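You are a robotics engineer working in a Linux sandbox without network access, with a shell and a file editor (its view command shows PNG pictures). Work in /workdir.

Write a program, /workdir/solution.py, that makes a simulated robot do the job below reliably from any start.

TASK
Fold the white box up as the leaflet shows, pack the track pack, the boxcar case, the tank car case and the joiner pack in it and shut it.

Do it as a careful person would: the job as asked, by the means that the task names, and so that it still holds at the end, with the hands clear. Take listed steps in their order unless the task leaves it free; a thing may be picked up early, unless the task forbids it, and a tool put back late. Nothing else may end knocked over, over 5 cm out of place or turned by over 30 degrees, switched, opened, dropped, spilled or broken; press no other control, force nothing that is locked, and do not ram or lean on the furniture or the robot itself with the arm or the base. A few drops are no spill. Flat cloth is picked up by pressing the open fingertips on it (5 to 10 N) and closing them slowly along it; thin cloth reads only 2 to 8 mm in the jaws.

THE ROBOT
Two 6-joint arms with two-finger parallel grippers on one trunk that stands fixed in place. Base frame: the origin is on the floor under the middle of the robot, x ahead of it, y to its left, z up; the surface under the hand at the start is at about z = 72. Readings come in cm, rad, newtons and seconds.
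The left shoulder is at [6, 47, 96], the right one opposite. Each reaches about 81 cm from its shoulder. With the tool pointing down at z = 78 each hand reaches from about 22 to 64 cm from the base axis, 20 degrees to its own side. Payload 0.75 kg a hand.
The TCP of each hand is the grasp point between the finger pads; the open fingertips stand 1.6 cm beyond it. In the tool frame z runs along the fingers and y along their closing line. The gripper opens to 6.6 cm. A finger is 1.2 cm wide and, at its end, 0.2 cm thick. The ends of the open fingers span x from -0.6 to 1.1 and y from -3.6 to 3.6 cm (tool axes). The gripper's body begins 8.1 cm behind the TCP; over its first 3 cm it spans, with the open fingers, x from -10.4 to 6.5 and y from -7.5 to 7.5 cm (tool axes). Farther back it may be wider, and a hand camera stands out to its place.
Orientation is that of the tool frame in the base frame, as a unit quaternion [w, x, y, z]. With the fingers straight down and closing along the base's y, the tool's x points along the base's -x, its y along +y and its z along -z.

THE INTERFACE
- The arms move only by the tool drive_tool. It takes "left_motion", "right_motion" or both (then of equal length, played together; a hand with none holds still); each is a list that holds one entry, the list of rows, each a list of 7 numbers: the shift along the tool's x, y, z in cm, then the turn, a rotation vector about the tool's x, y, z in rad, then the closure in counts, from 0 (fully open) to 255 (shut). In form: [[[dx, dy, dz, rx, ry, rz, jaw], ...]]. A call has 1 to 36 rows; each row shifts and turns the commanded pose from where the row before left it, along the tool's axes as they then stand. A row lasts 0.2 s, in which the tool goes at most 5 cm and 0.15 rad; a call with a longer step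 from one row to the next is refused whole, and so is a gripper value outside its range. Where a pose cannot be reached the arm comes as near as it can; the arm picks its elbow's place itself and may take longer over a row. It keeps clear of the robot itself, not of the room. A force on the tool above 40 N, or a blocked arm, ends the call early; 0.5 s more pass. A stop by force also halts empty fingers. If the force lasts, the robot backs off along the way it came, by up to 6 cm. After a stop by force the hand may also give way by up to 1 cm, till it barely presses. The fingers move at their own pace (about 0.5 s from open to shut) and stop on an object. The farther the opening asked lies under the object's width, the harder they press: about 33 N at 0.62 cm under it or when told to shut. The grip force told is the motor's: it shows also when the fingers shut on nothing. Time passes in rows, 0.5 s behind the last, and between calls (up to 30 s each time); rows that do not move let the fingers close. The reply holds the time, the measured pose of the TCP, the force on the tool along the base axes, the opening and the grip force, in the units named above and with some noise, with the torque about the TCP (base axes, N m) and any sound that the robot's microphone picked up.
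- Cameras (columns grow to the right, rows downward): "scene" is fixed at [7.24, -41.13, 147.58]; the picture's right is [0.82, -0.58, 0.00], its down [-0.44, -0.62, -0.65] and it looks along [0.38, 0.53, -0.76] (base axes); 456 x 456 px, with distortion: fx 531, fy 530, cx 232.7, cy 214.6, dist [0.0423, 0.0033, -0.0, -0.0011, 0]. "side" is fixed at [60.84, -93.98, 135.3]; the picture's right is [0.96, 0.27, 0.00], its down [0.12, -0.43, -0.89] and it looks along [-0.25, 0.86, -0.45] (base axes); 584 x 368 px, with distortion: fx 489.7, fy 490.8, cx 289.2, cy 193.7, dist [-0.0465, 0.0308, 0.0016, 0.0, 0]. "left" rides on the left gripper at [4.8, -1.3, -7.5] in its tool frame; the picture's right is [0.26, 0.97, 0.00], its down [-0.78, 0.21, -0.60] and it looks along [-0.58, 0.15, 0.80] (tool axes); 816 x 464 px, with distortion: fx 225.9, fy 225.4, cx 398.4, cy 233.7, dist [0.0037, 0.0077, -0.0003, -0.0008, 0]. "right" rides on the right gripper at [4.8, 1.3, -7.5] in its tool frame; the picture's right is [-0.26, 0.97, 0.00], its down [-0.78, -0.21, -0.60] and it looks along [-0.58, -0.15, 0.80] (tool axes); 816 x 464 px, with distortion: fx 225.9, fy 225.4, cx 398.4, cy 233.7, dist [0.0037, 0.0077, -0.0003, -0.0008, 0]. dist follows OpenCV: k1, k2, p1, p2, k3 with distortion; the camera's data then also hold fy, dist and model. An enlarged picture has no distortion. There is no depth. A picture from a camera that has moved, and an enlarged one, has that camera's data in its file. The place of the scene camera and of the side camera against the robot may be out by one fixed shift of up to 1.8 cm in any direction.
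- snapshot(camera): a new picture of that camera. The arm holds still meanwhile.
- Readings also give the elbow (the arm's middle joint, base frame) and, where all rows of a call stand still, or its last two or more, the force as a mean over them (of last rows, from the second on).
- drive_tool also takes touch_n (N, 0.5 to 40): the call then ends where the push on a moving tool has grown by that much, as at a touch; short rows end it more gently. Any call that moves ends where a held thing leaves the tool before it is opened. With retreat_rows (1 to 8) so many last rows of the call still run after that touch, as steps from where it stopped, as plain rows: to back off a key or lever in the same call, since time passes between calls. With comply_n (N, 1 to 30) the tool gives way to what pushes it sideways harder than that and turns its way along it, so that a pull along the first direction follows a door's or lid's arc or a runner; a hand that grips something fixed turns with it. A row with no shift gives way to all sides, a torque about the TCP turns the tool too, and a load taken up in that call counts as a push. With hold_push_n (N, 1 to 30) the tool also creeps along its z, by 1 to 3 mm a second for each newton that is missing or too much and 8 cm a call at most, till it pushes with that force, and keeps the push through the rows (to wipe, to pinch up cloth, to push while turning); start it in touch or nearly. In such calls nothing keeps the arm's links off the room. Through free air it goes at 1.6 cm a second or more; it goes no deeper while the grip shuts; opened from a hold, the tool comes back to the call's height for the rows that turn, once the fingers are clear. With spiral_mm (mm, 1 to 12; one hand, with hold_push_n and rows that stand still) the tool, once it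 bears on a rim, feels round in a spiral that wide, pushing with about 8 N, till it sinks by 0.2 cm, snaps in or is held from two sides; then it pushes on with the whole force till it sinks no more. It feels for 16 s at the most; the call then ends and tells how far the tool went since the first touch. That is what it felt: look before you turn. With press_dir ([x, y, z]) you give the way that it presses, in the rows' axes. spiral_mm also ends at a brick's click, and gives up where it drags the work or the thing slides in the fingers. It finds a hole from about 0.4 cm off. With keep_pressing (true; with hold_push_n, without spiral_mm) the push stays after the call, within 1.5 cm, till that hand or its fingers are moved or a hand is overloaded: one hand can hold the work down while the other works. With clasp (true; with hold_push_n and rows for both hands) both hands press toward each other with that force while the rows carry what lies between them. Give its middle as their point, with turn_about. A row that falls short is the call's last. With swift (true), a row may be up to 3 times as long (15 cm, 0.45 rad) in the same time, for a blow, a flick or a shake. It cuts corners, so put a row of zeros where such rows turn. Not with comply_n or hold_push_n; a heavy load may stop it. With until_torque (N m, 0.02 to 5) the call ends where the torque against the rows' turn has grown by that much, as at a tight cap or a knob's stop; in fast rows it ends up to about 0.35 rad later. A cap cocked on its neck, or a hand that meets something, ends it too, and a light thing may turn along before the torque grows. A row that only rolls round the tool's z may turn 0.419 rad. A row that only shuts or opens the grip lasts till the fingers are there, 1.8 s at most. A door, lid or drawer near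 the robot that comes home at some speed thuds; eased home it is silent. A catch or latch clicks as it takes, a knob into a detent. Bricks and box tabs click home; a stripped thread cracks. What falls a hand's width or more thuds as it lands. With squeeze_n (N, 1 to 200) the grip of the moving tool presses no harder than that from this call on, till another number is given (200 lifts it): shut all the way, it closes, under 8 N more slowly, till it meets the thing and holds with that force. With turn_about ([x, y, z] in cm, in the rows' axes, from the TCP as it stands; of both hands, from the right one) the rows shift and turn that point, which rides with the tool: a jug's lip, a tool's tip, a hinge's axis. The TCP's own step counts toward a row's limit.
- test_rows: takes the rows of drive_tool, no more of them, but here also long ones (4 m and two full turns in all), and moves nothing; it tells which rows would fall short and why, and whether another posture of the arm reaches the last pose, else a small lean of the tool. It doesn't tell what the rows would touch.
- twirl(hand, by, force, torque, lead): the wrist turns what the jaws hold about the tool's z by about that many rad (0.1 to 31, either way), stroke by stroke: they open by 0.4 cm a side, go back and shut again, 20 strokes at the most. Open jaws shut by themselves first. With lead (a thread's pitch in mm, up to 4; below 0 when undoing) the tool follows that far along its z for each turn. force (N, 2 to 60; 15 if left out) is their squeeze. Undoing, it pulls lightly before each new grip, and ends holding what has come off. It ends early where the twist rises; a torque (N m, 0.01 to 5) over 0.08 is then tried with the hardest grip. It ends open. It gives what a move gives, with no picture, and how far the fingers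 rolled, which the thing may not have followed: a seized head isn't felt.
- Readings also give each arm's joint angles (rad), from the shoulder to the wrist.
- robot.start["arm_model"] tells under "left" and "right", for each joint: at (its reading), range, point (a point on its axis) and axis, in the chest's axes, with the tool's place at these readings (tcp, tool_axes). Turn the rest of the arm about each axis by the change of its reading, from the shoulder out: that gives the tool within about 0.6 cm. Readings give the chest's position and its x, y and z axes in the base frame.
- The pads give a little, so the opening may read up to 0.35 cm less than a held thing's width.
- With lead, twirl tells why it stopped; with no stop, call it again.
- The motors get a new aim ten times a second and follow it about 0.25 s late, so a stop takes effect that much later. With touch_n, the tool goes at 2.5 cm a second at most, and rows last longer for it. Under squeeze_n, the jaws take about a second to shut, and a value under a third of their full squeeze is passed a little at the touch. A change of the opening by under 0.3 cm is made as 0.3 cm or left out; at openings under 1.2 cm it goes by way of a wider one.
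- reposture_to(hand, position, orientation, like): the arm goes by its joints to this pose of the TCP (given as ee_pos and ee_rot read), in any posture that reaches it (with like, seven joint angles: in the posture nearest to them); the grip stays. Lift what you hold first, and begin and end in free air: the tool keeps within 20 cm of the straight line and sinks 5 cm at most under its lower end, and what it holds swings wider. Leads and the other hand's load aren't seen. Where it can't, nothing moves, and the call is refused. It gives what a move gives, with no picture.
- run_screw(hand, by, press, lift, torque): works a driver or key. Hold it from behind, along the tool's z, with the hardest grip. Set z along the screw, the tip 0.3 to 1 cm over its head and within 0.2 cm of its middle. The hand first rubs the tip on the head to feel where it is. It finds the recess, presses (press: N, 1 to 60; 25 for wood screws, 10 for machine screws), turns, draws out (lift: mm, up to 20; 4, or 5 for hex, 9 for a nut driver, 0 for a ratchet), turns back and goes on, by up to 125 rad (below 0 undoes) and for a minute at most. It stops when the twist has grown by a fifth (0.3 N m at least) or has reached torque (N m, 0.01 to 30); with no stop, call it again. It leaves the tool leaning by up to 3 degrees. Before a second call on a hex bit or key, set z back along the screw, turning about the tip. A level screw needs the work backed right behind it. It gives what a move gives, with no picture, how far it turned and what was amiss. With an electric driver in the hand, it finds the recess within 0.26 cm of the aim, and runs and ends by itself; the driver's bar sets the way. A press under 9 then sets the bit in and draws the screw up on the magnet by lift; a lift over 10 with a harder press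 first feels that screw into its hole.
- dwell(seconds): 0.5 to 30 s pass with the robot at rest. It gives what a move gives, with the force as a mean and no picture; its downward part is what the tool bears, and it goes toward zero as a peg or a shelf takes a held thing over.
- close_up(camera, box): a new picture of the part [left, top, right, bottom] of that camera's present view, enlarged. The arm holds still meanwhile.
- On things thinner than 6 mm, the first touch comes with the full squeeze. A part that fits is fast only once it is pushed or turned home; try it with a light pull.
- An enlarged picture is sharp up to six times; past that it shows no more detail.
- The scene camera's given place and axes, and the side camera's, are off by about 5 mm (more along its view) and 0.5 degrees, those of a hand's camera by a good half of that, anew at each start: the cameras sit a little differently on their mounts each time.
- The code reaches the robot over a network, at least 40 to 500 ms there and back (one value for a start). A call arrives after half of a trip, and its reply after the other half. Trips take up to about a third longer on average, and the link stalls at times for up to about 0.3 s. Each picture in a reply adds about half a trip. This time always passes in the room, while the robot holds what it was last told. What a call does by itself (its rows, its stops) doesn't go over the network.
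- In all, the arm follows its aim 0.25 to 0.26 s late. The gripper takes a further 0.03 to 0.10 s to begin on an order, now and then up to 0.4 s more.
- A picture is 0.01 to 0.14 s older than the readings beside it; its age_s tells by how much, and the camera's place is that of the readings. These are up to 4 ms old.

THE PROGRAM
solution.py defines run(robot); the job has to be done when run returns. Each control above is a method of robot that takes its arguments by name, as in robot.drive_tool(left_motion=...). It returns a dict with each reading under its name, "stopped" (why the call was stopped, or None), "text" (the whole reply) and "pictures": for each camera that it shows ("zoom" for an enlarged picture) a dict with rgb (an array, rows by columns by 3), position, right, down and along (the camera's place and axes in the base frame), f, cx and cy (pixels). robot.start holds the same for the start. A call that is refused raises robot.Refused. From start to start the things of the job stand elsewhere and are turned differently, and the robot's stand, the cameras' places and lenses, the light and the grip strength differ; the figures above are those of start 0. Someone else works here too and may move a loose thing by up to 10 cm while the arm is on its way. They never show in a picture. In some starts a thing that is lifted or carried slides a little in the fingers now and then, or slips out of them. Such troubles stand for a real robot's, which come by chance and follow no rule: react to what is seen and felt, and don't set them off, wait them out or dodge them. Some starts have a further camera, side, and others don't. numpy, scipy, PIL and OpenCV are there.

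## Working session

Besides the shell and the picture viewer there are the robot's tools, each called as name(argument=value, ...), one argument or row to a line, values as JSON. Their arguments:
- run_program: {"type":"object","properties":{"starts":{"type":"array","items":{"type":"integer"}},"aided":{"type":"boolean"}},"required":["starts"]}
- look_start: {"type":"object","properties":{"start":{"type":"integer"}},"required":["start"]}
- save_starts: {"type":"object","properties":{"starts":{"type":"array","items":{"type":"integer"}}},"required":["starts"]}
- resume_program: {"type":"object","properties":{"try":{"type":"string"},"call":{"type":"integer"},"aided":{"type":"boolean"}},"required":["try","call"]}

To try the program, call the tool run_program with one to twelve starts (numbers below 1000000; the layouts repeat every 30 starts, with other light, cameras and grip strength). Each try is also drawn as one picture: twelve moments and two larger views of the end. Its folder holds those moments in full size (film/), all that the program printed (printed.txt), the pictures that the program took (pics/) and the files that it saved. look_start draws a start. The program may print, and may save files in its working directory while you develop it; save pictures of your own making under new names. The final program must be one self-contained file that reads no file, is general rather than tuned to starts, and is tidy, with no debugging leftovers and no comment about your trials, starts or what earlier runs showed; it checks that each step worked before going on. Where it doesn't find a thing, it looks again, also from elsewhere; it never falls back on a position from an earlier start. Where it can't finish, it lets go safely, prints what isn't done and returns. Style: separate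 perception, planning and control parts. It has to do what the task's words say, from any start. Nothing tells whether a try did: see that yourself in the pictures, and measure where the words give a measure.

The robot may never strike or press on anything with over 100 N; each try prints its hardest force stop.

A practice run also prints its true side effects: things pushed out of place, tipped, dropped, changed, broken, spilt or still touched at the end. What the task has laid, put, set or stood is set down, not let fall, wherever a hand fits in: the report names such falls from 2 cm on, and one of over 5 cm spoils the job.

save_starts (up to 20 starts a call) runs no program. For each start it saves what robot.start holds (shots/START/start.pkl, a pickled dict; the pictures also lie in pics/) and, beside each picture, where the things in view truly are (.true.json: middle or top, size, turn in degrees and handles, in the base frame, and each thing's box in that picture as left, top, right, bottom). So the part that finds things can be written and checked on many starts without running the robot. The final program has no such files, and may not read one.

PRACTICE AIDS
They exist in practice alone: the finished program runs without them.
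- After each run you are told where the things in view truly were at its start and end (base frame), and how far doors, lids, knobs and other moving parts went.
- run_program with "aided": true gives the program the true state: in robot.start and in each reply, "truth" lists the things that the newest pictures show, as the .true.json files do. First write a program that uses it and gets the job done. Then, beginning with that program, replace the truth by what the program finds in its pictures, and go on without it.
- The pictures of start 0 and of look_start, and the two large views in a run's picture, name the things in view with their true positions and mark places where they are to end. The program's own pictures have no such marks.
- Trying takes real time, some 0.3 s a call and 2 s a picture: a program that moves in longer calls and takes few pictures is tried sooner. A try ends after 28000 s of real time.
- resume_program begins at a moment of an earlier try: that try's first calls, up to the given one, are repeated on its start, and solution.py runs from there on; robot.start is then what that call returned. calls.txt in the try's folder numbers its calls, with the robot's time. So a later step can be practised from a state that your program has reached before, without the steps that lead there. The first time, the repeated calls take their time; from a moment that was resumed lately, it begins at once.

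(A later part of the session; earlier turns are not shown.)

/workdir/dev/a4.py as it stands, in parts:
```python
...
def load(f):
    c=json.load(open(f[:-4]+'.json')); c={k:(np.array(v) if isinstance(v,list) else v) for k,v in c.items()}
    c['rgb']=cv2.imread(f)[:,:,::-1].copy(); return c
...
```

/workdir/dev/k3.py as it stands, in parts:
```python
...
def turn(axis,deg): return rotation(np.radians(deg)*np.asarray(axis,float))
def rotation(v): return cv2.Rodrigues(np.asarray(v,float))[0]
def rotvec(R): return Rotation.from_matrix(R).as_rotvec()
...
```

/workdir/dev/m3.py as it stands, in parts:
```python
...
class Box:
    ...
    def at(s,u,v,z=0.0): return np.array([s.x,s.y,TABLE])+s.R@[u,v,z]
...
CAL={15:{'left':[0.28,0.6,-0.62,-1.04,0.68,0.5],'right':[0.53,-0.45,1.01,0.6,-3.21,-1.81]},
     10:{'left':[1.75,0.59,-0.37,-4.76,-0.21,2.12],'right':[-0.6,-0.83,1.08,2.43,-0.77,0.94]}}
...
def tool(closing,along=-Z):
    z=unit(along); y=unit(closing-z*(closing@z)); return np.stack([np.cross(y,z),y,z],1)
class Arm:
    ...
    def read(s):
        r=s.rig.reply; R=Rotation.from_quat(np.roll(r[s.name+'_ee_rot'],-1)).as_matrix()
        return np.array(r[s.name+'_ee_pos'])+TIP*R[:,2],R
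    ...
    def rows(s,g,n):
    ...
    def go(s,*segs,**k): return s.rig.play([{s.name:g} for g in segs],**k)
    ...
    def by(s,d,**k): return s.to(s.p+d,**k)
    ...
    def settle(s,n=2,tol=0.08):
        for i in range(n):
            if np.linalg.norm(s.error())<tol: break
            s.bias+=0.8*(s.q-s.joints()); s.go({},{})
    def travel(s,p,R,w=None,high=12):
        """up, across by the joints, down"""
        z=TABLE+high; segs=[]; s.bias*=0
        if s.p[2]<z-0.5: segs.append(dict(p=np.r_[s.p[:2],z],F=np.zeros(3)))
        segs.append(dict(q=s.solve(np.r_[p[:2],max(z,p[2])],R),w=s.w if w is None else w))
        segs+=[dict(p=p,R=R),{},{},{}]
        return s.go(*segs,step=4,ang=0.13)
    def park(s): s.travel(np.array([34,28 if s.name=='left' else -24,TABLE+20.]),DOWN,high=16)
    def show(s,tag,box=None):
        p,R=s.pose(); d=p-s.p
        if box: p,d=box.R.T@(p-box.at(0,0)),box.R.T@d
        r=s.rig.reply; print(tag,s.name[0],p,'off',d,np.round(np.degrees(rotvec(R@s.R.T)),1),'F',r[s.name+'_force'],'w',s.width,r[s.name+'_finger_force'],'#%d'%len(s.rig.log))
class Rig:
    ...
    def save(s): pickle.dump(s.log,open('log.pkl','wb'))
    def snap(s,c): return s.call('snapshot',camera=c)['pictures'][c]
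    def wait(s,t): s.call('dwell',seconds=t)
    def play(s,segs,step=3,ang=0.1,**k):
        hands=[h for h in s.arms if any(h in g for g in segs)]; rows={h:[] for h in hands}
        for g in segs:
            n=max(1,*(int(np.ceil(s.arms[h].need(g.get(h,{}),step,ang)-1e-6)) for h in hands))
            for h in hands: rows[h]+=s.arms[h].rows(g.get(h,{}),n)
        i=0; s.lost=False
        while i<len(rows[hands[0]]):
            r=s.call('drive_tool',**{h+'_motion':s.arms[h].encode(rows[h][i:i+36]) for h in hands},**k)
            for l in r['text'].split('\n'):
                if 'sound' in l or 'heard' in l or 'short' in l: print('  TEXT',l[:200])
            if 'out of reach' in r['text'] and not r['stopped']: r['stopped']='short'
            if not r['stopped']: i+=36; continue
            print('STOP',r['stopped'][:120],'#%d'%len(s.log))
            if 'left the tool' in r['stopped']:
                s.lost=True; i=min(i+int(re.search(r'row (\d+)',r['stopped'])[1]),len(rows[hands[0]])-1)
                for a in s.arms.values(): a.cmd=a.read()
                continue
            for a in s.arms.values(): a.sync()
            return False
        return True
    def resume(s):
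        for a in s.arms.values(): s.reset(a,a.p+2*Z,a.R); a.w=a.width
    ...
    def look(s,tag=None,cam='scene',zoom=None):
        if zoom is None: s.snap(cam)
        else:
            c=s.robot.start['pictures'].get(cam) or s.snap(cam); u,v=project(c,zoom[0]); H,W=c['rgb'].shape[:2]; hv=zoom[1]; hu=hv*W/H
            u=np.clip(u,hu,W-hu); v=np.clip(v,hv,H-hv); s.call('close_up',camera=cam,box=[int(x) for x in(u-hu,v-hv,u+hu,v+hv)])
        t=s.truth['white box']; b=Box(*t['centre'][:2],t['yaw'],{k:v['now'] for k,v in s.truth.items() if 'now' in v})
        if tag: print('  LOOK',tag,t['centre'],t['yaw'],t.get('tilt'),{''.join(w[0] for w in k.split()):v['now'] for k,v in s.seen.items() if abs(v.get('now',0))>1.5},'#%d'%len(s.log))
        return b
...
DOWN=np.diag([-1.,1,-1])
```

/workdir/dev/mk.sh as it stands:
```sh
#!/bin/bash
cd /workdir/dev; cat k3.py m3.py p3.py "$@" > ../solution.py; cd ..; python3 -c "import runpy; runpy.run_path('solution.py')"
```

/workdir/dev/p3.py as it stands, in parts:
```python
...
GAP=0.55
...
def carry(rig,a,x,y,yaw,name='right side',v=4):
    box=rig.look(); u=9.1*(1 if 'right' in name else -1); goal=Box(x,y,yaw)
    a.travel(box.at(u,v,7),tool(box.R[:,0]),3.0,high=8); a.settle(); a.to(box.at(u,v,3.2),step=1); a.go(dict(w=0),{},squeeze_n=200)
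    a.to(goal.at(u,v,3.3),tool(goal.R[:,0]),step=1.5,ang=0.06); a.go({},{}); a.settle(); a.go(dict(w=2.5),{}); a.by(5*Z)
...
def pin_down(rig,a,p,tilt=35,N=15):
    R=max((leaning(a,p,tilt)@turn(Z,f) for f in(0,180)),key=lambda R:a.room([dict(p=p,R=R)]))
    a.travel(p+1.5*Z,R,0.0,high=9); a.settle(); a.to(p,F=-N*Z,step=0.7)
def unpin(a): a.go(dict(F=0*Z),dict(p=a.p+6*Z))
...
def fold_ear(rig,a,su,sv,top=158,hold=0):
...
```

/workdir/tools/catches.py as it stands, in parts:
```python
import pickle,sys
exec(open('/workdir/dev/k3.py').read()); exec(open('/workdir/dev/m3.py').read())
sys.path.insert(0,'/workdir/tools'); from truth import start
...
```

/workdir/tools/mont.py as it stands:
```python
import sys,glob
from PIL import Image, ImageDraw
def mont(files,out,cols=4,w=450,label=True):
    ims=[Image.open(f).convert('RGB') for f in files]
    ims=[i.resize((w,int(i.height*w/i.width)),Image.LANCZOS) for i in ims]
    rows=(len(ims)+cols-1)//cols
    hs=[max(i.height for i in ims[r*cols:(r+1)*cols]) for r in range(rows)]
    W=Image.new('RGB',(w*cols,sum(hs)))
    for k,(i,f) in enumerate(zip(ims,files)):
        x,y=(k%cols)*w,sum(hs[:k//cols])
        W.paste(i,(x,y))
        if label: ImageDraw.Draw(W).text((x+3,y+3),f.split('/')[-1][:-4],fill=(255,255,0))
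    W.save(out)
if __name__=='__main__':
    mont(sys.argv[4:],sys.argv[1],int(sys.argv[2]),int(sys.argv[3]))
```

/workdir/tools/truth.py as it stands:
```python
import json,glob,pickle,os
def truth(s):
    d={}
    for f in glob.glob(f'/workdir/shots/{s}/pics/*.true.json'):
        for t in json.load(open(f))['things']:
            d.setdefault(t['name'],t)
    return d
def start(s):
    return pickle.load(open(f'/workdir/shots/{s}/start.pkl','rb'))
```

resume_program(
  try="043_start15",
  call=215,
  aided=true,
)

```text
start 15: the program ran to its end; ended at 482 s after 78 calls; force stops 0; side effects: none; picture: runs/044_start15/film.png
truly, at the start (base frame, cm): white box middle [36.1, 13.2, 72.1], turned 12.0 degrees; track pack middle [42.5, -18.4, 73.5], turned -91.0 degrees; white box inside top [36.1, 13.4, 72.2], turned 12.0 degrees; boxcar case middle [28.5, -17.6, 73.6], turned -90.0 degrees; tank car case middle [35.5, -18.0, 73.6], turned -97.0 degrees; joiner pack middle [49.4, -18.8, 73.6], turned -99.0 degrees; packing board middle [39.0, -18.2, 72.3], turned -93.0 degrees; white box front wall middle [38.4, 2.4, 72.1], turned to -0.0 degrees (shut 90.0, open 0.0); white box left side middle [24.6, 10.9, 72.1], turned to -0.0 degrees (shut 90.0, open 0.0); white box wall top middle [38.9, -0.4, 72.1], turned to -0.0 degrees (shut 90.0, open 0.0); white box left front ear middle [26.9, 0.0, 72.1], turned to -0.0 degrees (shut 90.0, open 0.0); white box back wall middle [33.8, 24.1, 72.1], turned to -0.0 degrees (shut 90.0, open 0.0); white box right side middle [47.6, 15.6, 72.1], turned to -0.0 degrees (shut 90.0, open 0.0); white box inner wall middle [39.5, -3.1, 72.1], turned to 0.0 degrees (shut 90.0, open 0.0); white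 box left back ear middle [22.4, 21.6, 72.1], turned to 0.0 degrees (shut 90.0, open 0.0); white box right front ear middle [49.8, 4.7, 72.1], turned to -0.0 degrees (shut 90.0, open 0.0)
truly, at the end (base frame, cm): white box middle [40.8, 27.1, 72.1], turned -2.0 degrees; track pack middle [42.5, -18.4, 73.5], turned -91.0 degrees; white box inside top [40.8, 27.2, 72.2], turned -2.0 degrees; boxcar case middle [28.5, -17.6, 73.6], turned -90.0 degrees; tank car case middle [35.5, -18.0, 73.6], turned -97.0 degrees; joiner pack middle [49.4, -18.8, 73.6], turned -99.0 degrees; white box inner wall middle [40.5, 14.1, 76.1], turned to 94.2 degrees (shut 90.0, open 0.0); white box wall top middle [40.5, 13.4, 73.6], turned to 1.1 degrees (shut 90.0, open 0.0); white box front wall middle [40.5, 16.1, 72.8], turned to 16.2 degrees (shut 90.0, open 0.0); white box right front ear middle [46.9, 18.3, 74.8], turned to 82.4 degrees (shut 90.0, open 0.0); white box left front ear middle [34.2, 18.7, 74.8], turned to 82.6 degrees (shut 90.0, open 0.0); white box right side middle [50.1, 26.8, 74.7], turned to 86.8 degrees (shut 90.0, open 0.0); white box left side middle [31.6, 27.3, 74.7], turned to 86.7 degrees (shut 90.0, open 0.0); white box right back ear middle [47.5, 35.5, 74.8], turned to 82.7 degrees (shut 90.0, open 0.0); white box left back ear middle [34.5, 35.9, 74.8], turned to 81.2 degrees (shut 90.0, open 0.0); packing board middle [39.0, -18.2, 72.3], turned -93.0 degrees
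truly, parts that move: white box front wall turns from 90 (shut) to 0 (open) degrees: -0 at the start, -0.2 to 43.1 on the way, 16.2 at the end; white box left side turns from 90 (shut) to 0 (open) degrees: -0 at the start, -0 to 89.7 on the way, 86.7 at the end; white box wall top turns from 90 (shut) to 0 (open) degrees: -0 at the start, -1.5 to 13.9 on the way, 1.1 at the end; white box left front ear turns from 90 (shut) to 0 (open) degrees: -0 at the start, -0 to 84 on the way, 82.6 at the end; white box back wall turns from 90 (shut) to 0 (open) degrees: -0 at the start, -0.4 to -0 on the way, 0 at the end; white box right side turns from 90 (shut) to 0 (open) degrees: -0 at the start, -0 to 90.8 on the way, 86.8 at the end; white box inner wall turns from 90 (shut) to 0 (open) degrees: 0 at the start, 0 to 156.9 on the way, 94.2 at the end; white box left back ear turns from 90 (shut) to 0 (open) degrees: 0 at the start, 0 to 81.6 on the way, 81.2 at the end
  LOOK start [41.1, 25.9, 72.1] -2.0 0 {'lbe': 81.6, 'ls': 89.7, 'rbe': 83.1, 'rs': 90.8, 'lfe': 82.6, 'rfe': 82.3} #4
1 [np.float64(0.35), np.float64(0.5), np.float64(0.48)] [ 1.   -0.03  0.  ]
-1 [np.float64(0.35), np.float64(0.5), np.float64(0.48)] [-1.    0.03  0.  ]
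catch inner wall 5.86 6.2
  first w 5.86 [(5.84, 6.2), (5.81, 4.4), (5.75, 7.4), (5.52, 7.4), (5.14, 8.5)] top 38.9 rest 10.8
  rock D 0.81 w 6.53/6.17 5.45/5.81 top 61 63.1 rest 28.3 27.2 crease err 0.40 #29
  rock D 1.31 w 6.37/6.22 4.18/5.29 top 82 98.0 rest 40.7 30.6 crease err 0.20 #40
  rock D 1.47 w 5.39/6.23 4.08/5.08 top 88 100.7 rest 43.8 47.6 crease err 0.00 #51
  folded l [40.33 15.37 72.4 ] off [-0.37  0.04  0.09] [ 0.9 -0.7 -1.6] F [0.1, -1.7, 29.7] w 1.02 15.8 #59
  rock D 2.48 w 5.50/6.28 1.45/1.72 top 162 (155.2, 162.4) rest 87.0 95.4 crease err -0.10 #65
  LOOK inner up [40.8, 26.9, 72.1] -1.0 0 {'iw': 93.9, 'rfe': 82.2, 'lfe': 82.4, 'rs': 90.7, 'ls': 89.6, 'rbe': 82.8, 'lbe': 81.2} #68
  rock D 0.54 w 6.52/6.14 6.04/5.97 top 49 43.1 rest 21.2 16.2 crease err 0.20 #76
  LOOK end [40.8, 27.1, 72.1] -2.0 0 {'iw': 94.2, 'fw': 16.2, 'rfe': 82.4, 'lfe': 82.6, 'rs': 86.8, 'ls': 86.7, 'rbe': 82.7, 'lbe': 81.2} #78
```

```bash
cd /workdir
cat >> dev/p3.py <<'E'
def side_grip(box,roll=0,v=3,z=3.3,su=1):
    T=turn(box.R[:,1],-su*roll)
    return dict(p=box.at(-9.1*su,v)+T@box.R@[18.2*su,0,z],R=T@tool(box.R[:,0]))
def take_side(rig,a,v=3,su=1):
    box=rig.look(); g=side_grip(box,0,v,su=su)
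    a.travel(g['p']+3.7*Z,g['R'],3.0,high=8); a.settle(); a.go(g,step=1); a.go(dict(w=0),{},squeeze_n=200)
    return box
def curl_pose(box,u,v,z,lean,side,w):
    R=box.R@turn(Y,-side)@turn(X,lean)@DOWN
    return dict(p=box.at(u,v-8.45,z)-R[:,1]*w/2,R=R,w=w)
def blend(a,b,t): return Box(*(np.array([a.x,a.y,a.yaw])*(1-t)+t*np.array([b.x,b.y,b.yaw])))
def fold_front(rig,a,b,B0,B1):
    take_side(rig,a); a.go(side_grip(B0),{},{},step=1.5,ang=0.06); a.settle(); rig.look('held')
    a.go(side_grip(B0,16),{},{},step=1,ang=0.05); a.settle(); rig.look('tilted')
    g=curl_pose(B0,5.5,-12.5,2.0,45,0,0); b.travel(g['p'],g['R'],0,high=10); b.settle()
    b.go(curl_pose(B0,5.5,-9.9,2.0,45,0,0),{},{},step=0.7); b.settle(); b.show('under',B0); rig.look('under')
    path=[(0,5,-9.0,3.0,45,0,0),(0.15,4,-7.5,4.3,45,0,0),(0.4,3,-5.5,6.2,45,0,1.5),(0.7,1.5,-3,7.8,45,0,3),(1,0,-0.3,8.6,45,0,4.6),None,
          (1,0,1.4,8.3,45,0,4.6),(1,0,2.8,7.3,45,0,4.6),(1,0,3.5,5.6,40,5,4.7),None,(1,0,3.3,4.2,25,15,3.75),(1,0,2.5,3.0,12,25,2.65),None,(1,0,1.5,2.2,3,32,1.6),None]
    segs=[]
    for k in path:
        if k: B=blend(B0,B1,k[0]); segs.append(dict(left=side_grip(B),right=curl_pose(B,*k[1:]))); continue
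        rig.play(segs+[dict(left={},right={})]*2,step=0.7,ang=0.06); segs=[]; b.show('curl',B); a.show('hold',B); rig.look('curl'); rig.snap('right')
    b.go(curl_pose(B1,0,0.56,2.0,0,33,0.64),{},dict(w=0),{},{},step=0.5); b.show('squeezed',B1); rig.look('squeezed'); rig.snap('right')
    b.go(dict(w=2.5),{}); rig.look('opened'); b.go(dict(p=b.p-7*b.R[:,2])); a.go(dict(w=2.5),{}); a.by(6*Z); rig.look('free')
E
cat > dev/e28.py <<'E'
def run(robot):
    rig=Rig(robot,CAL[15]); a,b=rig.left,rig.right
    try:
        rig.resume(); carry(rig,a,40,25.5,0); box=rig.look('start')
        for su in(1,-1):
            box=rig.look(); pin_down(rig,b,box.at(-6*su,-17.5,0.2),N=10)
            for sv in(-1,1): fold_ear(rig,a,su,sv,hold=5)
            unpin(b)
        b.park(); rig.look('ears')
        fold_front(rig,a,b,Box(40,25.5,0),Box(38,17.5,10))
    except Trouble as e: print(e)
    finally: rig.save()
E
dev/mk.sh e28.py; python3 tools/mock.py 15 "{'right side':{'now':90},'white box':{'centre':[41.1,25.9,72.1],'yaw':-2}}" | tail -22
```

```text
  LOOK start [41.1, 25.9, 72.1] -2 0 {'rs': 90} #14
  ear l [ 8.12 -4.25  3.68] off [ 0.63 -0.01  0.38] [-0.3 -0.5 -0.3] F [-0.4, -0.2, -0.2] w 0.0 0.0 #27
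  LOOK after [41.1, 25.9, 72.1] -2 0 {'rs': 90} #31
right front ear flip -1 w 0.0 top -0.0 rest -0.0
  ear l [8.06 3.75 3.84] off [ 0.57 -0.49  0.54] [-0.4 -0.8  0.3] F [-0.4, -0.2, -0.2] w 0.0 0.0 #37
  LOOK after [41.1, 25.9, 72.1] -2 0 {'rs': 90} #41
right back ear flip -1 w 0.0 top 0.0 rest 0.0
  ear l [-7.2  -4.52  4.14] off [ 0.29 -0.29  0.84] [-0.9 -0.9  0.6] F [-0.4, -0.2, -0.2] w 0.0 0.0 #53
  LOOK after [41.1, 25.9, 72.1] -2 0 {'rs': 90} #57
left front ear flip 1 w 0.0 top -0.0 rest -0.0
  ear l [-7.14  3.83  4.15] off [ 0.35 -0.4   0.85] [-0.8 -1.3 -0.9] F [-0.4, -0.2, -0.2] w 0.0 0.0 #63
  LOOK after [41.1, 25.9, 72.1] -2 0 {'rs': 90} #67
left back ear flip 1 w 0.0 top 0.0 rest 0.0Traceback (most recent call last):
  File "/workdir/tools/mock.py", line 35, in <module>
    m=Mock(int(sys.argv[1]),eval(sys.argv[2]) if len(sys.argv)>2 else None); runpy.run_path('/workdir/solution.py')['run'](m); print('mock time',m.r['t'])
                                                                             ~~~~~~~~~~~~~~~~~~~~~~~~~~~~~~~~~~~~~~~~~~~~~^^^
  File "/workdir/solution.py", line 339, in run
    b.park(); rig.look('ears')
    ~~~~~~^^
  File "/workdir/solution.py", line 154, in park
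    def park(s): s.travel(np.array([34,28 if s.name=='left' else -24,TABLE+20.]),DOWN,high=16)
                 ~~~~~~~~^^^^^^^^^^^^^^^^^^^^^^^^^^^^^^^^^^^^^^^^^^^^^^^^^^^^^^^^^^^^^^^^^^^^^
  File "/workdir/solution.py", line 153, in travel
    return s.go(*segs,step=4,ang=0.13)
           ~~~~^^^^^^^^^^^^^^^^^^^^^^^
  File "/workdir/solution.py", line 135, in go
    def go(s,*segs,**k): return s.rig.play([{s.name:g} for g in segs],**k)
                                ~~~~~~~~~~^^^^^^^^^^^^^^^^^^^^^^^^^^^^^^^^
  File "/workdir/solution.py", line 181, in play
    r=s.call('drive_tool',**{h+'_motion':s.arms[h].encode(rows[h][i:i+36]) for h in hands},**k)
  File "/workdir/solution.py", line 166, in call
    r=getattr(s.robot,name)(**k)
  File "/workdir/tools/mock.py", line 23, in drive_tool
    if np.linalg.norm(row[:3])>5 or (np.linalg.norm(row[3:6])>0.15): raise Refused('step %s'%row)
                                                                     ^^^^^^^^^^^^^^^^^^^^^^^^^^^^
Refused: step [-0.17301504910620405, 4.058315985566722, -4.181341108234858, -0.05765233034567948, -0.0024446469551832896, 0.006698520340667965, 255.0]
```

```bash
cd /workdir; python3 - <<'E'
s=open('dev/m3.py').read()
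s=s.replace("        i=0; s.lost=False\n","        i=0; s.lost=False; rows=s.split(rows)\n")
s=s.replace("for a in s.arms.values(): a.cmd=a.read()\n","for a in s.arms.values(): a.cmd=a.read()\n                rows=s.split({h:rows[h][i:] for h in hands}); i=0\n")
s=s.replace("    def play(s,","""    def split(s,rows):
        out={h:[] for h in rows}; last={h:s.arms[h].cmd for h in rows}
        for aims in zip(*rows.values()):
            moves={h:(p-last[h][0],rotvec(last[h][1].T@R),w) for h,(p,R,w) in zip(rows,aims)}
            n=max(int(max(np.linalg.norm(d)/4.6,np.linalg.norm(r)/0.145))+1 for d,r,_ in moves.values())
            for h,(d,r,w) in moves.items():
                out[h]+=[(last[h][0]+d*t/n,last[h][1]@rotation(r*t/n),w) for t in range(1,n+1)]; last[h]=out[h][-1][:2]
        return out
    def play(s,""")
open('dev/m3.py','w').write(s)
E
dev/mk.sh e28.py; python3 tools/mock.py 15 "{'right side':{'now':90},'white box':{'centre':[41.1,25.9,72.1],'yaw':-2}}" | tail -16
```

```text
hold l [9.19 2.79 2.77] off [ 0.09 -0.21 -0.53] [0.  0.5 0.2] F [-0.4, -0.2, -0.2] w 0.0 0.0 #91
  LOOK curl [41.1, 25.9, 72.1] -2 0 {'rs': 90} #92
curl r [ 0.27 -6.73  4.13] off [0.14 0.02 0.04] [ 0.1 -0.2 -0.3] F [0.0, -0.2, 1.0] w 4.7 0.1 #94
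hold l [9.19 2.79 2.77] off [ 0.09 -0.21 -0.53] [0.  0.5 0.2] F [-0.4, -0.2, -0.2] w 0.0 0.0 #94
  LOOK curl [41.1, 25.9, 72.1] -2 0 {'rs': 90} #95
curl r [ 0.21 -7.25  2.83] off [ 0.09 -0.    0.08] [ 0.  -0.3  0. ] F [0.0, -0.2, 1.0] w 2.65 0.1 #97
hold l [9.19 2.79 2.77] off [ 0.09 -0.21 -0.53] [0.  0.5 0.2] F [-0.4, -0.2, -0.2] w 0.0 0.0 #97
  LOOK curl [41.1, 25.9, 72.1] -2 0 {'rs': 90} #98
curl r [ 0.14 -7.76  2.29] off [ 0.11 -0.01  0.12] [-0.  -0.4  0. ] F [0.0, -0.2, 1.0] w 1.6 0.1 #100
hold l [9.19 2.79 2.77] off [ 0.09 -0.21 -0.53] [0.  0.5 0.2] F [-0.4, -0.2, -0.2] w 0.0 0.0 #100
  LOOK curl [41.1, 25.9, 72.1] -2 0 {'rs': 90} #101
squeezed r [ 0.12 -8.23  2.13] off [ 0.12 -0.02  0.13] [-0.  -0.4 -0. ] F [0.0, -0.2, 1.0] w 0.0 0.1 #103
  LOOK squeezed [41.1, 25.9, 72.1] -2 0 {'rs': 90} #104
  LOOK opened [41.1, 25.9, 72.1] -2 0 {'rs': 90} #107
  LOOK free [41.1, 25.9, 72.1] -2 0 {'rs': 90} #111
mock time 180.40000000000003
```

resume_program(
  try="040_start15",
  call=146,
  aided=true,
)

```text
start 15: the program ran to its end; ended at 437 s after 117 calls; force stops 0; side effects: swap box inner is still touched; picture: runs/045_start15/film.png
truly, at the start (base frame, cm): white box middle [36.1, 13.2, 72.1], turned 12.0 degrees; track pack middle [42.5, -18.4, 73.5], turned -91.0 degrees; white box inside top [36.1, 13.4, 72.2], turned 12.0 degrees; boxcar case middle [28.5, -17.6, 73.6], turned -90.0 degrees; tank car case middle [35.5, -18.0, 73.6], turned -97.0 degrees; joiner pack middle [49.4, -18.8, 73.6], turned -99.0 degrees; packing board middle [39.0, -18.2, 72.3], turned -93.0 degrees; white box front wall middle [38.4, 2.4, 72.1], turned to -0.0 degrees (shut 90.0, open 0.0); white box left side middle [24.6, 10.9, 72.1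], turned to -0.0 degrees (shut 90.0, open 0.0); white box wall top middle [38.9, -0.4, 72.1], turned to -0.0 degrees (shut 90.0, open 0.0); white box left front ear middle [26.9, 0.0, 72.1], turned to -0.0 degrees (shut 90.0, open 0.0); white box back wall middle [33.8, 24.1, 72.1], turned to -0.0 degrees (shut 90.0, open 0.0); white box right side middle [47.6, 15.6, 72.1], turned to -0.0 degrees (shut 90.0, open 0.0); white box inner wall middle [39.5, -3.1, 72.1], turned to 0.0 degrees (shut 90.0, open 0.0); white box left back ear middle [22.4, 21.6, 72.1], turned to 0.0 degrees (shut 90.0, open 0.0); white box right front ear middle [49.8, 4.7, 72.1], turned to -0.0 degrees (shut 90.0, open 0.0)
truly, at the end (base frame, cm): white box middle [38.3, 17.2, 72.1], turned 10.0 degrees; track pack middle [42.5, -18.4, 73.5], turned -91.0 degrees; white box inside top [38.3, 17.3, 72.2], turned 10.0 degrees; boxcar case middle [28.5, -17.6, 73.6], turned -90.0 degrees; tank car case middle [35.5, -18.0, 73.6], turned -97.0 degrees; joiner pack middle [49.4, -18.8, 73.6], turned -99.0 degrees; white box inner wall middle [39.9, 8.7, 78.0], turned to 34.7 degrees (shut 90.0, open 0.0); white box left front ear middle [33.7, 7.9, 74.7], turned to 89.4 degrees (shut 90.0, open 0.0); white box wall top middle [40.3, 6.3, 76.7], turned to 63.2 degrees (shut 90.0, open 0.0); white box front wall middle [40.1, 7.5, 74.3], turned to 58.5 degrees (shut 90.0, open 0.0); white box right side middle [47.2, 18.8, 74.7], turned to 90.3 degrees (shut 90.0, open 0.0); white box right back ear middle [43.0, 26.2, 74.7], turned to 93.7 degrees (shut 90.0, open 0.0); white box left side middle [29.4, 15.5, 74.7], turned to 90.2 degrees (shut 90.0, open 0.0); white box right front ear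 middle [45.9, 10.2, 74.7], turned to 89.4 degrees (shut 90.0, open 0.0); white box back wall middle [36.3, 28.0, 72.1], turned to 0.0 degrees (shut 90.0, open 0.0); white box left back ear middle [30.6, 24.0, 74.7], turned to 91.0 degrees (shut 90.0, open 0.0)
truly, parts that move: white box front wall turns from 90 (shut) to 0 (open) degrees: -0 at the start, -2.5 to 90.5 on the way, 58.5 at the end; white box left side turns from 90 (shut) to 0 (open) degrees: -0 at the start, -0 to 90.3 on the way, 90.2 at the end; white box wall top turns from 90 (shut) to 0 (open) degrees: -0 at the start, -0.2 to 101 on the way, 63.2 at the end; white box left front ear turns from 90 (shut) to 0 (open) degrees: -0 at the start, -22.9 to 158.3 on the way, 89.4 at the end; white box back wall turns from 90 (shut) to 0 (open) degrees: -0 at the start, -0.8 to 2.8 on the way, 0 at the end; white box right side turns from 90 (shut) to 0 (open) degrees: -0 at the start, -0 to 91.5 on the way, 90.3 at the end; white box inner wall turns from 90 (shut) to 0 (open) degrees: 0 at the start, 0 to 64.1 on the way, 34.7 at the end; white box left back ear turns from 90 (shut) to 0 (open) degrees: 0 at the start, -23.8 to 156.6 on the way, 91 at the end
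7} #75
  LOOK held [40.1, 25.4, 72.1] 1.0 0 {'rs': 90.3, 'rbe': 93.9, 'rfe': 91.7, 'lbe': 91.8, 'ls': 90.0, 'lfe': 92.7} #85
  LOOK tilted [39.6, 25.4, 74.7] 1.0 14 {'rs': 91.5, 'rbe': 93.9, 'rfe': 91.7, 'bw': 2.7, 'lbe': 91.8, 'ls': 90.0, 'lfe': 92.7} #89
under r [  5.47 -18.35   1.99] off [-0.03 -0.   -0.01] [-0.   0.2  0.1] F [-10.4, -10.8, 4.2] w 0.0 23.8 #95
  LOOK under [39.6, 25.4, 74.8] 1.0 15 {'rs': 91.5, 'rbe': 93.9, 'rfe': 91.7, 'bw': 2.7, 'lbe': 91.8, 'lfe': 92.7, 'ls': 90.0} #96
curl r [ -0.14 -10.59   6.44] off [-0.14 -0.21 -0.54] [-0.3 -0.1  0.3] F [7.1, 5.1, -4.4] w 4.62 0.0 #97
hold l [9.52 3.26 3.4 ] off [0.42 0.26 0.1 ] [ 0.  -0.4  0.1] F [-8.7, 7.7, 1.9] w 0.1 31.8 #97
  LOOK curl [38.4, 18.0, 72.1] 10.0 0 {'iw': 8.0, 'wt': 24.0, 'rs': 90.3, 'fw': 72.8, 'rbe': 93.7, 'lfe': 91.7, 'rfe': 91.4, 'ls': 89.9, 'lbe': 91.1} #98
curl r [ 0.35 -6.67  4.48] off [0.22 0.09 0.38] [ 0.3 -0.4  0.2] F [-7.2, -10.6, 5.2] w 4.63 0.1 #100
hold l [9.53 3.23 3.39] off [0.43 0.23 0.09] [ 0.  -0.4  0.1] F [-6.9, 6.1, 2.1] w 0.1 31.7 #100
  LOOK curl [38.4, 17.9, 72.1] 10.0 0 {'wt': 70.0, 'iw': 13.9, 'fw': 90.5, 'rs': 90.3, 'lfe': 91.7, 'rbe': 93.7, 'rfe': 91.4, 'ls': 89.9, 'lbe': 91.1} #101
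curl r [ 0.33 -6.85  3.52] off [0.21 0.39 0.77] [ 0.8 -0.7  0.2] F [-5.9, -13.4, 5.9] w 2.63 0.7 #103
hold l [9.55 3.18 3.4 ] off [0.45 0.18 0.1 ] [-0.1 -0.4  0.1] F [-6.0, 5.4, 3.7] w 0.1 32.0 #103
  LOOK curl [38.5, 17.8, 72.1] 10.0 0 {'wt': 100.8, 'iw': 35.3, 'fw': 89.7, 'rs': 90.3, 'lfe': 90.8, 'rbe': 93.7, 'rfe': 90.9, 'ls': 90.2, 'lbe': 91.1} #104
curl r [ 0.23 -7.36  3.04] off [0.2  0.39 0.87] [ 1.  -0.8  0.7] F [-5.4, -14.6, 6.8] w 1.52 1.4 #106
hold l [9.5  3.09 3.38] off [0.4  0.09 0.08] [-0.1 -0.4  0.1] F [-5.4, 4.3, 2.2] w 0.1 31.8 #106
  LOOK curl [38.4, 17.7, 72.1] 10.0 0 {'wt': 101.0, 'fw': 90.0, 'iw': 61.0, 'rs': 90.3, 'lfe': 90.2, 'rbe': 93.7, 'rfe': 90.2, 'ls': 90.2, 'lbe': 91.0} #107
squeezed r [ 0.02 -7.5   3.08] off [0.02 0.71 1.08] [ 1.4 -0.4  0.5] F [-5.6, -15.1, 5.9] w 1.33 29.2 #109
  LOOK squeezed [38.3, 17.6, 72.1] 10.0 0 {'wt': 99.3, 'iw': 64.1, 'fw': 89.2, 'rs': 90.3, 'lfe': 89.6, 'rbe': 93.7, 'rfe': 89.6, 'ls': 90.2, 'lbe': 91.0} #110
  LOOK opened [38.3, 17.5, 72.1] 10.0 0 {'wt': 98.3, 'iw': 57.7, 'fw': 89.0, 'rs': 90.3, 'lfe': 89.6, 'rbe': 93.7, 'rfe': 89.6, 'ls': 90.2, 'lbe': 91.0} #113
  LOOK free [38.3, 17.2, 72.1] 10.0 0 {'iw': 34.7, 'lfe': 89.4, 'wt': 63.2, 'fw': 58.5, 'rs': 90.3, 'rbe': 93.7, 'ls': 90.2, 'rfe': 89.4, 'lbe': 91.0} #117
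```

```bash
cd /workdir; ls runs/045_start15/pics | tail -16; python3 tools/mont.py pics/t.png 2 700 $(ls runs/045_start15/pics/*right.png | tail -4); head -24 runs/045_start15/printed.txt | grep -v LOOK; tail -3 runs/045_start15/calls.txt
```

```text
280_scene.json
280_scene.png
281_right.json
281_right.png
283_scene.json
283_scene.png
284_right.json
284_right.png
286_scene.json
286_scene.png
287_right.json
287_right.png
289_scene.json
289_scene.png
293_scene.json
293_scene.png
  ear l [ 7.54 -4.39  3.32] off [ 0.05 -0.16  0.02] [0.2 0.1 0. ] F [-9.6, 5.5, 2.8] w 0.08 32.3 #28
right front ear flip -1 w 0.08 top 156.4 rest 91.9
  ear l [8.03 4.01 3.69] off [ 0.54 -0.23  0.39] [-0.  -0.6  0.2] F [-6.6, 3.0, 1.6] w 0.08 32.2 #39
right back ear flip -1 w 0.08 top 159.9 rest 94.0
  ear l [-7.43 -4.5   3.4 ] off [ 0.06 -0.26  0.1 ] [ 0.1  0.2 -0.3] F [5.0, -5.5, -5.4] w 0.08 32.0 #56
left front ear flip 1 w 0.08 top 158.0 rest 92.8
  ear l [-7.17  4.4   3.6 ] off [0.32 0.17 0.3 ] [-0.  -0.4  0.1] F [6.8, -0.8, -6.5] w 0.08 31.6 #67
left back ear flip 1 w 0.1 top 156.4 rest 91.9
under r [  5.47 -18.35   1.99] off [-0.03 -0.   -0.01] [-0.   0.2  0.1] F [-10.4, -10.8, 4.2] w 0.0 23.8 #95
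curl r [ -0.14 -10.59   6.44] off [-0.14 -0.21 -0.54] [-0.3 -0.1  0.3] F [7.1, 5.1, -4.4] w 4.62 0.0 #97
hold l [9.52 3.26 3.4 ] off [0.42 0.26 0.1 ] [ 0.  -0.4  0.1] F [-8.7, 7.7, 1.9] w 0.1 31.8 #97
curl r [ 0.35 -6.67  4.48] off [0.22 0.09 0.38] [ 0.3 -0.4  0.2] F [-7.2, -10.6, 5.2] w 4.63 0.1 #100
hold l [9.53 3.23 3.39] off [0.43 0.23 0.09] [ 0.  -0.4  0.1] F [-6.9, 6.1, 2.1] w 0.1 31.7 #100
261 436.0 s drive_tool
262 437.0 s drive_tool
263 437.1 s snapshot
```

View /workdir/pics/t.png

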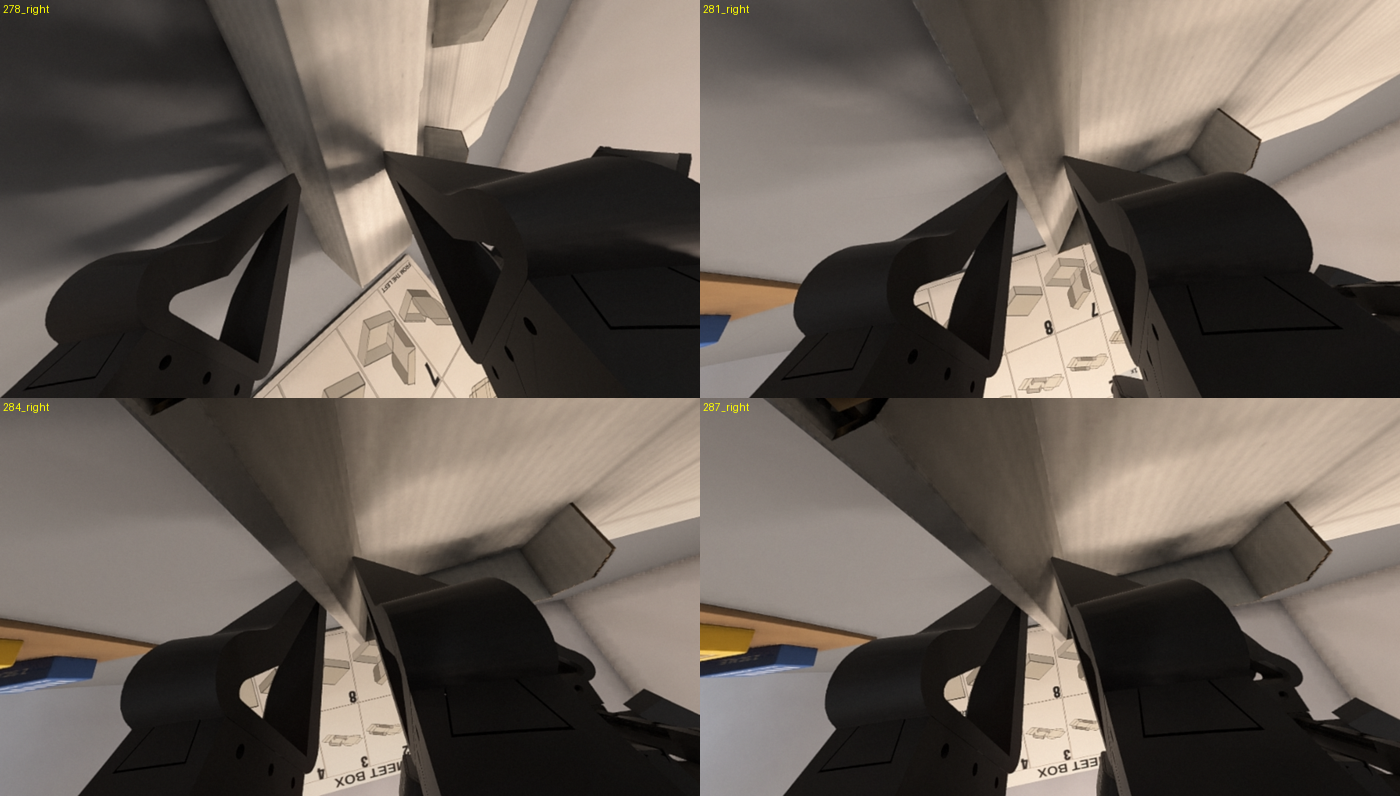

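```bash
cd /workdir; python3 - <<'E'
s=open('dev/p3.py').read()
a=s.index("          (1,0,1.4,8.3"); 
s=s[:a]+'''          (1,0,1.4,8.3,45,0,4.6),(1,0,2.8,7.3,45,0,4.6),(1,0,3.5,5.4,40,5,4.7),(1,0,3.3,3.8,25,12,3.75),(1,0,2.9,2.2,10,20,3.05),(1,0,2.4,0.9,0,22,2.5),None]
    segs=[]
    for k in path:
        if k: B=blend(B0,B1,k[0]); segs.append(dict(left=side_grip(B),right=curl_pose(B,*k[1:]))); continue
        rig.play(segs+[dict(left={},right={})]*2,step=0.7,ang=0.06); segs=[]; b.show('curl',B); rig.look('curl')
    b.settle(3); b.show('low',B1); rig.look('low')
    b.go(curl_pose(B1,0,0.56,0.9,0,22,0.64),{},dict(w=0),{},{},step=0.3); b.show('squeezed',B1); rig.look('squeezed'); rig.snap('right')
    rig.wait(3); b.show('waited',B1); rig.look('waited')
    b.go(dict(w=2.5),{}); rig.look('opened'); b.go(dict(w=0),{},{}); b.show('again',B1); rig.look('again')
    b.go(dict(w=2.5),{}); b.go(dict(p=b.p-10*b.R[:,2])); a.go(dict(w=2.5),{}); a.by(6*Z); rig.look('free')
'''
open('dev/p3.py','w').write(s)
E
cat > dev/e29.py <<'E'
def run(robot):
    rig=Rig(robot,CAL[15]); a,b=rig.left,rig.right
    try:
        rig.resume(); fold_front(rig,a,b,Box(40,25.5,0),Box(38,14,10))
    except Trouble as e: print(e)
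    finally: rig.save()
E
dev/mk.sh e29.py; python3 tools/mock.py 15 "{'right side':{'now':90},'white box':{'centre':[41.1,25.9,72.1],'yaw':-2}}" | tail -3; sed -n 218,224p runs/045_start15/calls.txt; grep -n "LOOK ears" runs/045_start15/printed.txt
```

```text
  LOOK again [41.1, 25.9, 72.1] -2 0 {'rs': 90} #35
  LOOK free [41.1, 25.9, 72.1] -2 0 {'rs': 90} #40
mock time 50.399999999999984
218 375.9 s drive_tool
219 383.7 s drive_tool
220 384.4 s drive_tool
221 384.5 s snapshot
222 384.6 s snapshot
223 390.6 s drive_tool
224 391.6 s drive_tool
14:  LOOK ears [41.0, 25.8, 72.1] -2.0 0 {'lbe': 91.9, 'ls': 90.1, 'rbe': 93.9, 'rs': 91.0, 'lfe': 92.7, 'rfe': 91.7} #75
```

resume_program(
  try="045_start15",
  call=221,
  aided=true,
)

```text
start 15: the program ran to its end; ended at 447 s after 45 calls; force stops 0; side effects: none; picture: runs/046_start15/film.png
truly, at the start (base frame, cm): white box middle [36.1, 13.2, 72.1], turned 12.0 degrees; track pack middle [42.5, -18.4, 73.5], turned -91.0 degrees; white box inside top [36.1, 13.4, 72.2], turned 12.0 degrees; boxcar case middle [28.5, -17.6, 73.6], turned -90.0 degrees; tank car case middle [35.5, -18.0, 73.6], turned -97.0 degrees; joiner pack middle [49.4, -18.8, 73.6], turned -99.0 degrees; packing board middle [39.0, -18.2, 72.3], turned -93.0 degrees; white box front wall middle [38.4, 2.4, 72.1], turned to -0.0 degrees (shut 90.0, open 0.0); white box left side middle [24.6, 10.9, 72.1], turned to -0.0 degrees (shut 90.0, open 0.0); white box wall top middle [38.9, -0.4, 72.1], turned to -0.0 degrees (shut 90.0, open 0.0); white box left front ear middle [26.9, 0.0, 72.1], turned to -0.0 degrees (shut 90.0, open 0.0); white box back wall middle [33.8, 24.1, 72.1], turned to -0.0 degrees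 (shut 90.0, open 0.0); white box right side middle [47.6, 15.6, 72.1], turned to -0.0 degrees (shut 90.0, open 0.0); white box inner wall middle [39.5, -3.1, 72.1], turned to 0.0 degrees (shut 90.0, open 0.0); white box left back ear middle [22.4, 21.6, 72.1], turned to 0.0 degrees (shut 90.0, open 0.0); white box right front ear middle [49.8, 4.7, 72.1], turned to -0.0 degrees (shut 90.0, open 0.0)
truly, at the end (base frame, cm): white box middle [38.2, 13.8, 72.1], turned 10.0 degrees; track pack middle [42.5, -18.4, 73.5], turned -91.0 degrees; white box inside top [38.2, 13.9, 72.2], turned 10.0 degrees; boxcar case middle [28.5, -17.6, 73.6], turned -90.0 degrees; tank car case middle [35.5, -18.0, 73.6], turned -97.0 degrees; joiner pack middle [49.4, -18.8, 73.6], turned -99.0 degrees; white box wall top middle [39.7, 5.7, 77.4], turned to 73.3 degrees (shut 90.0, open 0.0); white box left front ear middle [33.6, 4.6, 74.7], turned to 89.6 degrees (shut 90.0, open 0.0); white box right side middle [47.2, 15.4, 74.7], turned to 89.8 degrees (shut 90.0, open 0.0); white box inner wall middle [39.6, 6.0, 74.9], turned to 105.3 degrees (shut 90.0, open 0.0); white box front wall middle [39.7, 5.5, 74.7], turned to 89.6 degrees (shut 90.0, open 0.0); white box right back ear middle [43.0, 22.9, 74.7], turned to 93.6 degrees (shut 90.0, open 0.0); white box left side middle [29.3, 12.2, 74.7], turned to 90.5 degrees (shut 90.0, open 0.0); white box right front ear middle [45.8, 6.8, 74.7], turned to 89.6 degrees (shut 90.0, open 0.0); white box back wall middle [36.2, 24.7, 72.1], turned to 0.0 degrees (shut 90.0, open 0.0); white box left back ear middle [30.5, 20.7, 74.6], turned to 91.1 degrees (shut 90.0, open 0.0)
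truly, parts that move: white box front wall turns from 90 (shut) to 0 (open) degrees: -0 at the start, -2.5 to 90.5 on the way, 89.6 at the end; white box left side turns from 90 (shut) to 0 (open) degrees: -0 at the start, -0 to 90.5 on the way, 90.5 at the end; white box wall top turns from 90 (shut) to 0 (open) degrees: -0 at the start, -0.2 to 101.8 on the way, 73.3 at the end; white box left front ear turns from 90 (shut) to 0 (open) degrees: -0 at the start, -22.9 to 158.3 on the way, 89.6 at the end; white box back wall turns from 90 (shut) to 0 (open) degrees: -0 at the start, -0.8 to 3.3 on the way, 0 at the end; white box right side turns from 90 (shut) to 0 (open) degrees: -0 at the start, -0 to 91.5 on the way, 89.8 at the end; white box inner wall turns from 90 (shut) to 0 (open) degrees: 0 at the start, 0 to 106.6 on the way, 105.3 at the end; white box left back ear turns from 90 (shut) to 0 (open) degrees: 0 at the start, -23.8 to 156.6 on the way, 91.1 at the end
  LOOK held [40.0, 25.5, 72.1] 1.0 0 {'rs': 90.2, 'rbe': 93.9, 'rfe': 91.7, 'lbe': 91.8, 'ls': 90.0, 'lfe': 92.7} #12
  LOOK tilted [39.3, 25.8, 74.5] 1.0 14 {'rs': 91.5, 'rbe': 93.9, 'rfe': 91.7, 'bw': 2.6, 'lbe': 91.8, 'ls': 90.0, 'lfe': 92.7} #16
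under r [  5.57 -18.3    1.98] off [ 0.07  0.05 -0.02] [-0.2  0.1 -0.1] F [-6.6, -7.1, 4.1] w 0.0 24.2 #22
  LOOK under [39.3, 25.6, 74.7] 0.0 14 {'rs': 91.5, 'rbe': 93.9, 'rfe': 91.7, 'bw': 1.8, 'lbe': 91.8, 'lfe': 92.7, 'ls': 90.0} #23
curl r [ -0.01 -10.63   6.36] off [-0.01 -0.25 -0.62] [-0.2  0.3  0.1] F [9.1, 8.4, -5.2] w 4.58 0.0 #24
  LOOK curl [38.1, 14.2, 72.1] 10.0 0 {'iw': 5.5, 'wt': 16.5, 'rs': 89.4, 'fw': 78.2, 'rbe': 93.8, 'lfe': 91.9, 'rfe': 91.5, 'ls': 90.0, 'lbe': 91.3} #25
curl r [ 0.03 -7.11  1.21] off [0.03 0.19 0.31] [ 0.5 -0.1  0.2] F [-8.0, -16.2, 4.8] w 2.54 0.7 #26
  LOOK curl [38.1, 13.9, 72.1] 10.0 0 {'iw': 55.3, 'fw': 90.5, 'wt': 101.8, 'rs': 90.1, 'lfe': 90.9, 'rbe': 93.8, 'rfe': 90.3, 'ls': 90.5, 'lbe': 91.3} #27
low r [-0.1  -7.33  0.65] off [-0.1  -0.03 -0.25] [-0.4  0.  -0.3] F [-5.7, -13.5, 3.5] w 2.46 0.2 #30
  LOOK low [38.1, 13.8, 72.1] 11.0 0 {'iw': 58.7, 'fw': 90.4, 'wt': 100.9, 'rs': 90.0, 'lfe': 90.1, 'rbe': 93.8, 'rfe': 90.0, 'ls': 90.5, 'lbe': 91.3} #31
squeezed r [-0.11 -8.04  0.68] off [-0.11  0.17 -0.22] [-0.3  0.1  0. ] F [7.9, 16.8, -1.4] w 0.53 32.5 #32
  LOOK squeezed [38.2, 14.0, 72.1] 10.0 0 {'fw': 89.8, 'iw': 106.3, 'wt': 74.0, 'rs': 90.0, 'lfe': 89.6, 'rbe': 93.7, 'rfe': 89.6, 'ls': 90.5, 'lbe': 91.2} #33
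waited r [-0.13 -8.08  0.68] off [-0.13  0.13 -0.22] [-0.4  0.   0.1] F [6.8, 14.9, -2.1] w 0.52 32.1 #35
  LOOK waited [38.1, 13.9, 72.1] 10.0 0 {'fw': 89.8, 'iw': 106.2, 'wt': 74.2, 'rs': 89.9, 'lfe': 89.6, 'rbe': 93.7, 'rfe': 89.6, 'ls': 90.5, 'lbe': 91.2} #36
  LOOK opened [38.2, 13.8, 72.1] 10.0 0 {'fw': 89.6, 'iw': 105.5, 'wt': 73.2, 'rs': 89.8, 'lfe': 89.6, 'rbe': 93.7, 'rfe': 89.6, 'ls': 90.5, 'lbe': 91.2} #38
again r [-0.09 -8.09  0.68] off [-0.09  0.12 -0.22] [-0.3  0.   0.4] F [-1.9, -3.3, 0.2] w 0.52 32.1 #39
  LOOK again [38.2, 13.9, 72.1] 10.0 0 {'fw': 89.8, 'iw': 106.6, 'wt': 73.8, 'rs': 90.0, 'lfe': 89.6, 'rbe': 93.6, 'rfe': 89.6, 'ls': 90.5, 'lbe': 91.1} #40
  LOOK free [38.2, 13.8, 72.1] 10.0 0 {'wt': 73.3, 'lfe': 89.6, 'rs': 89.8, 'iw': 105.3, 'fw': 89.6, 'rbe': 93.6, 'ls': 90.5, 'rfe': 89.6, 'lbe': 91.1} #45
```

```bash
cd /workdir; python3 - <<'E'
import pickle
L=pickle.load(open('runs/046_start15/log.pkl','rb'))
for i in (31,37,38): print(i+1,[l for l in L[i]['reply']['text'].split('\n') if not l.startswith(('left_','right_','chest'))],[k for k in L[i]['reply'] if not k.startswith(('left_','right_'))])
E
tail -2 runs/046_start15/calls.txt
```

```text
32 ['t: 434.6', "right joints allow a turn about the tool's z of: [1.92, -4.189]"] ['stopped', 'text', 't', "right joints allow a turn about the tool's z of", 'chest position', 'chest axes', 'truth']
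38 ['taken'] ['stopped', 'text', 'taken', 'truth']
39 ['t: 442.0', "right joints allow a turn about the tool's z of: [1.92, -4.189]"] ['stopped', 'text', 't', "right joints allow a turn about the tool's z of", 'chest position', 'chest axes', 'truth']
265 446.8 s drive_tool
266 446.8 s snapshot
```

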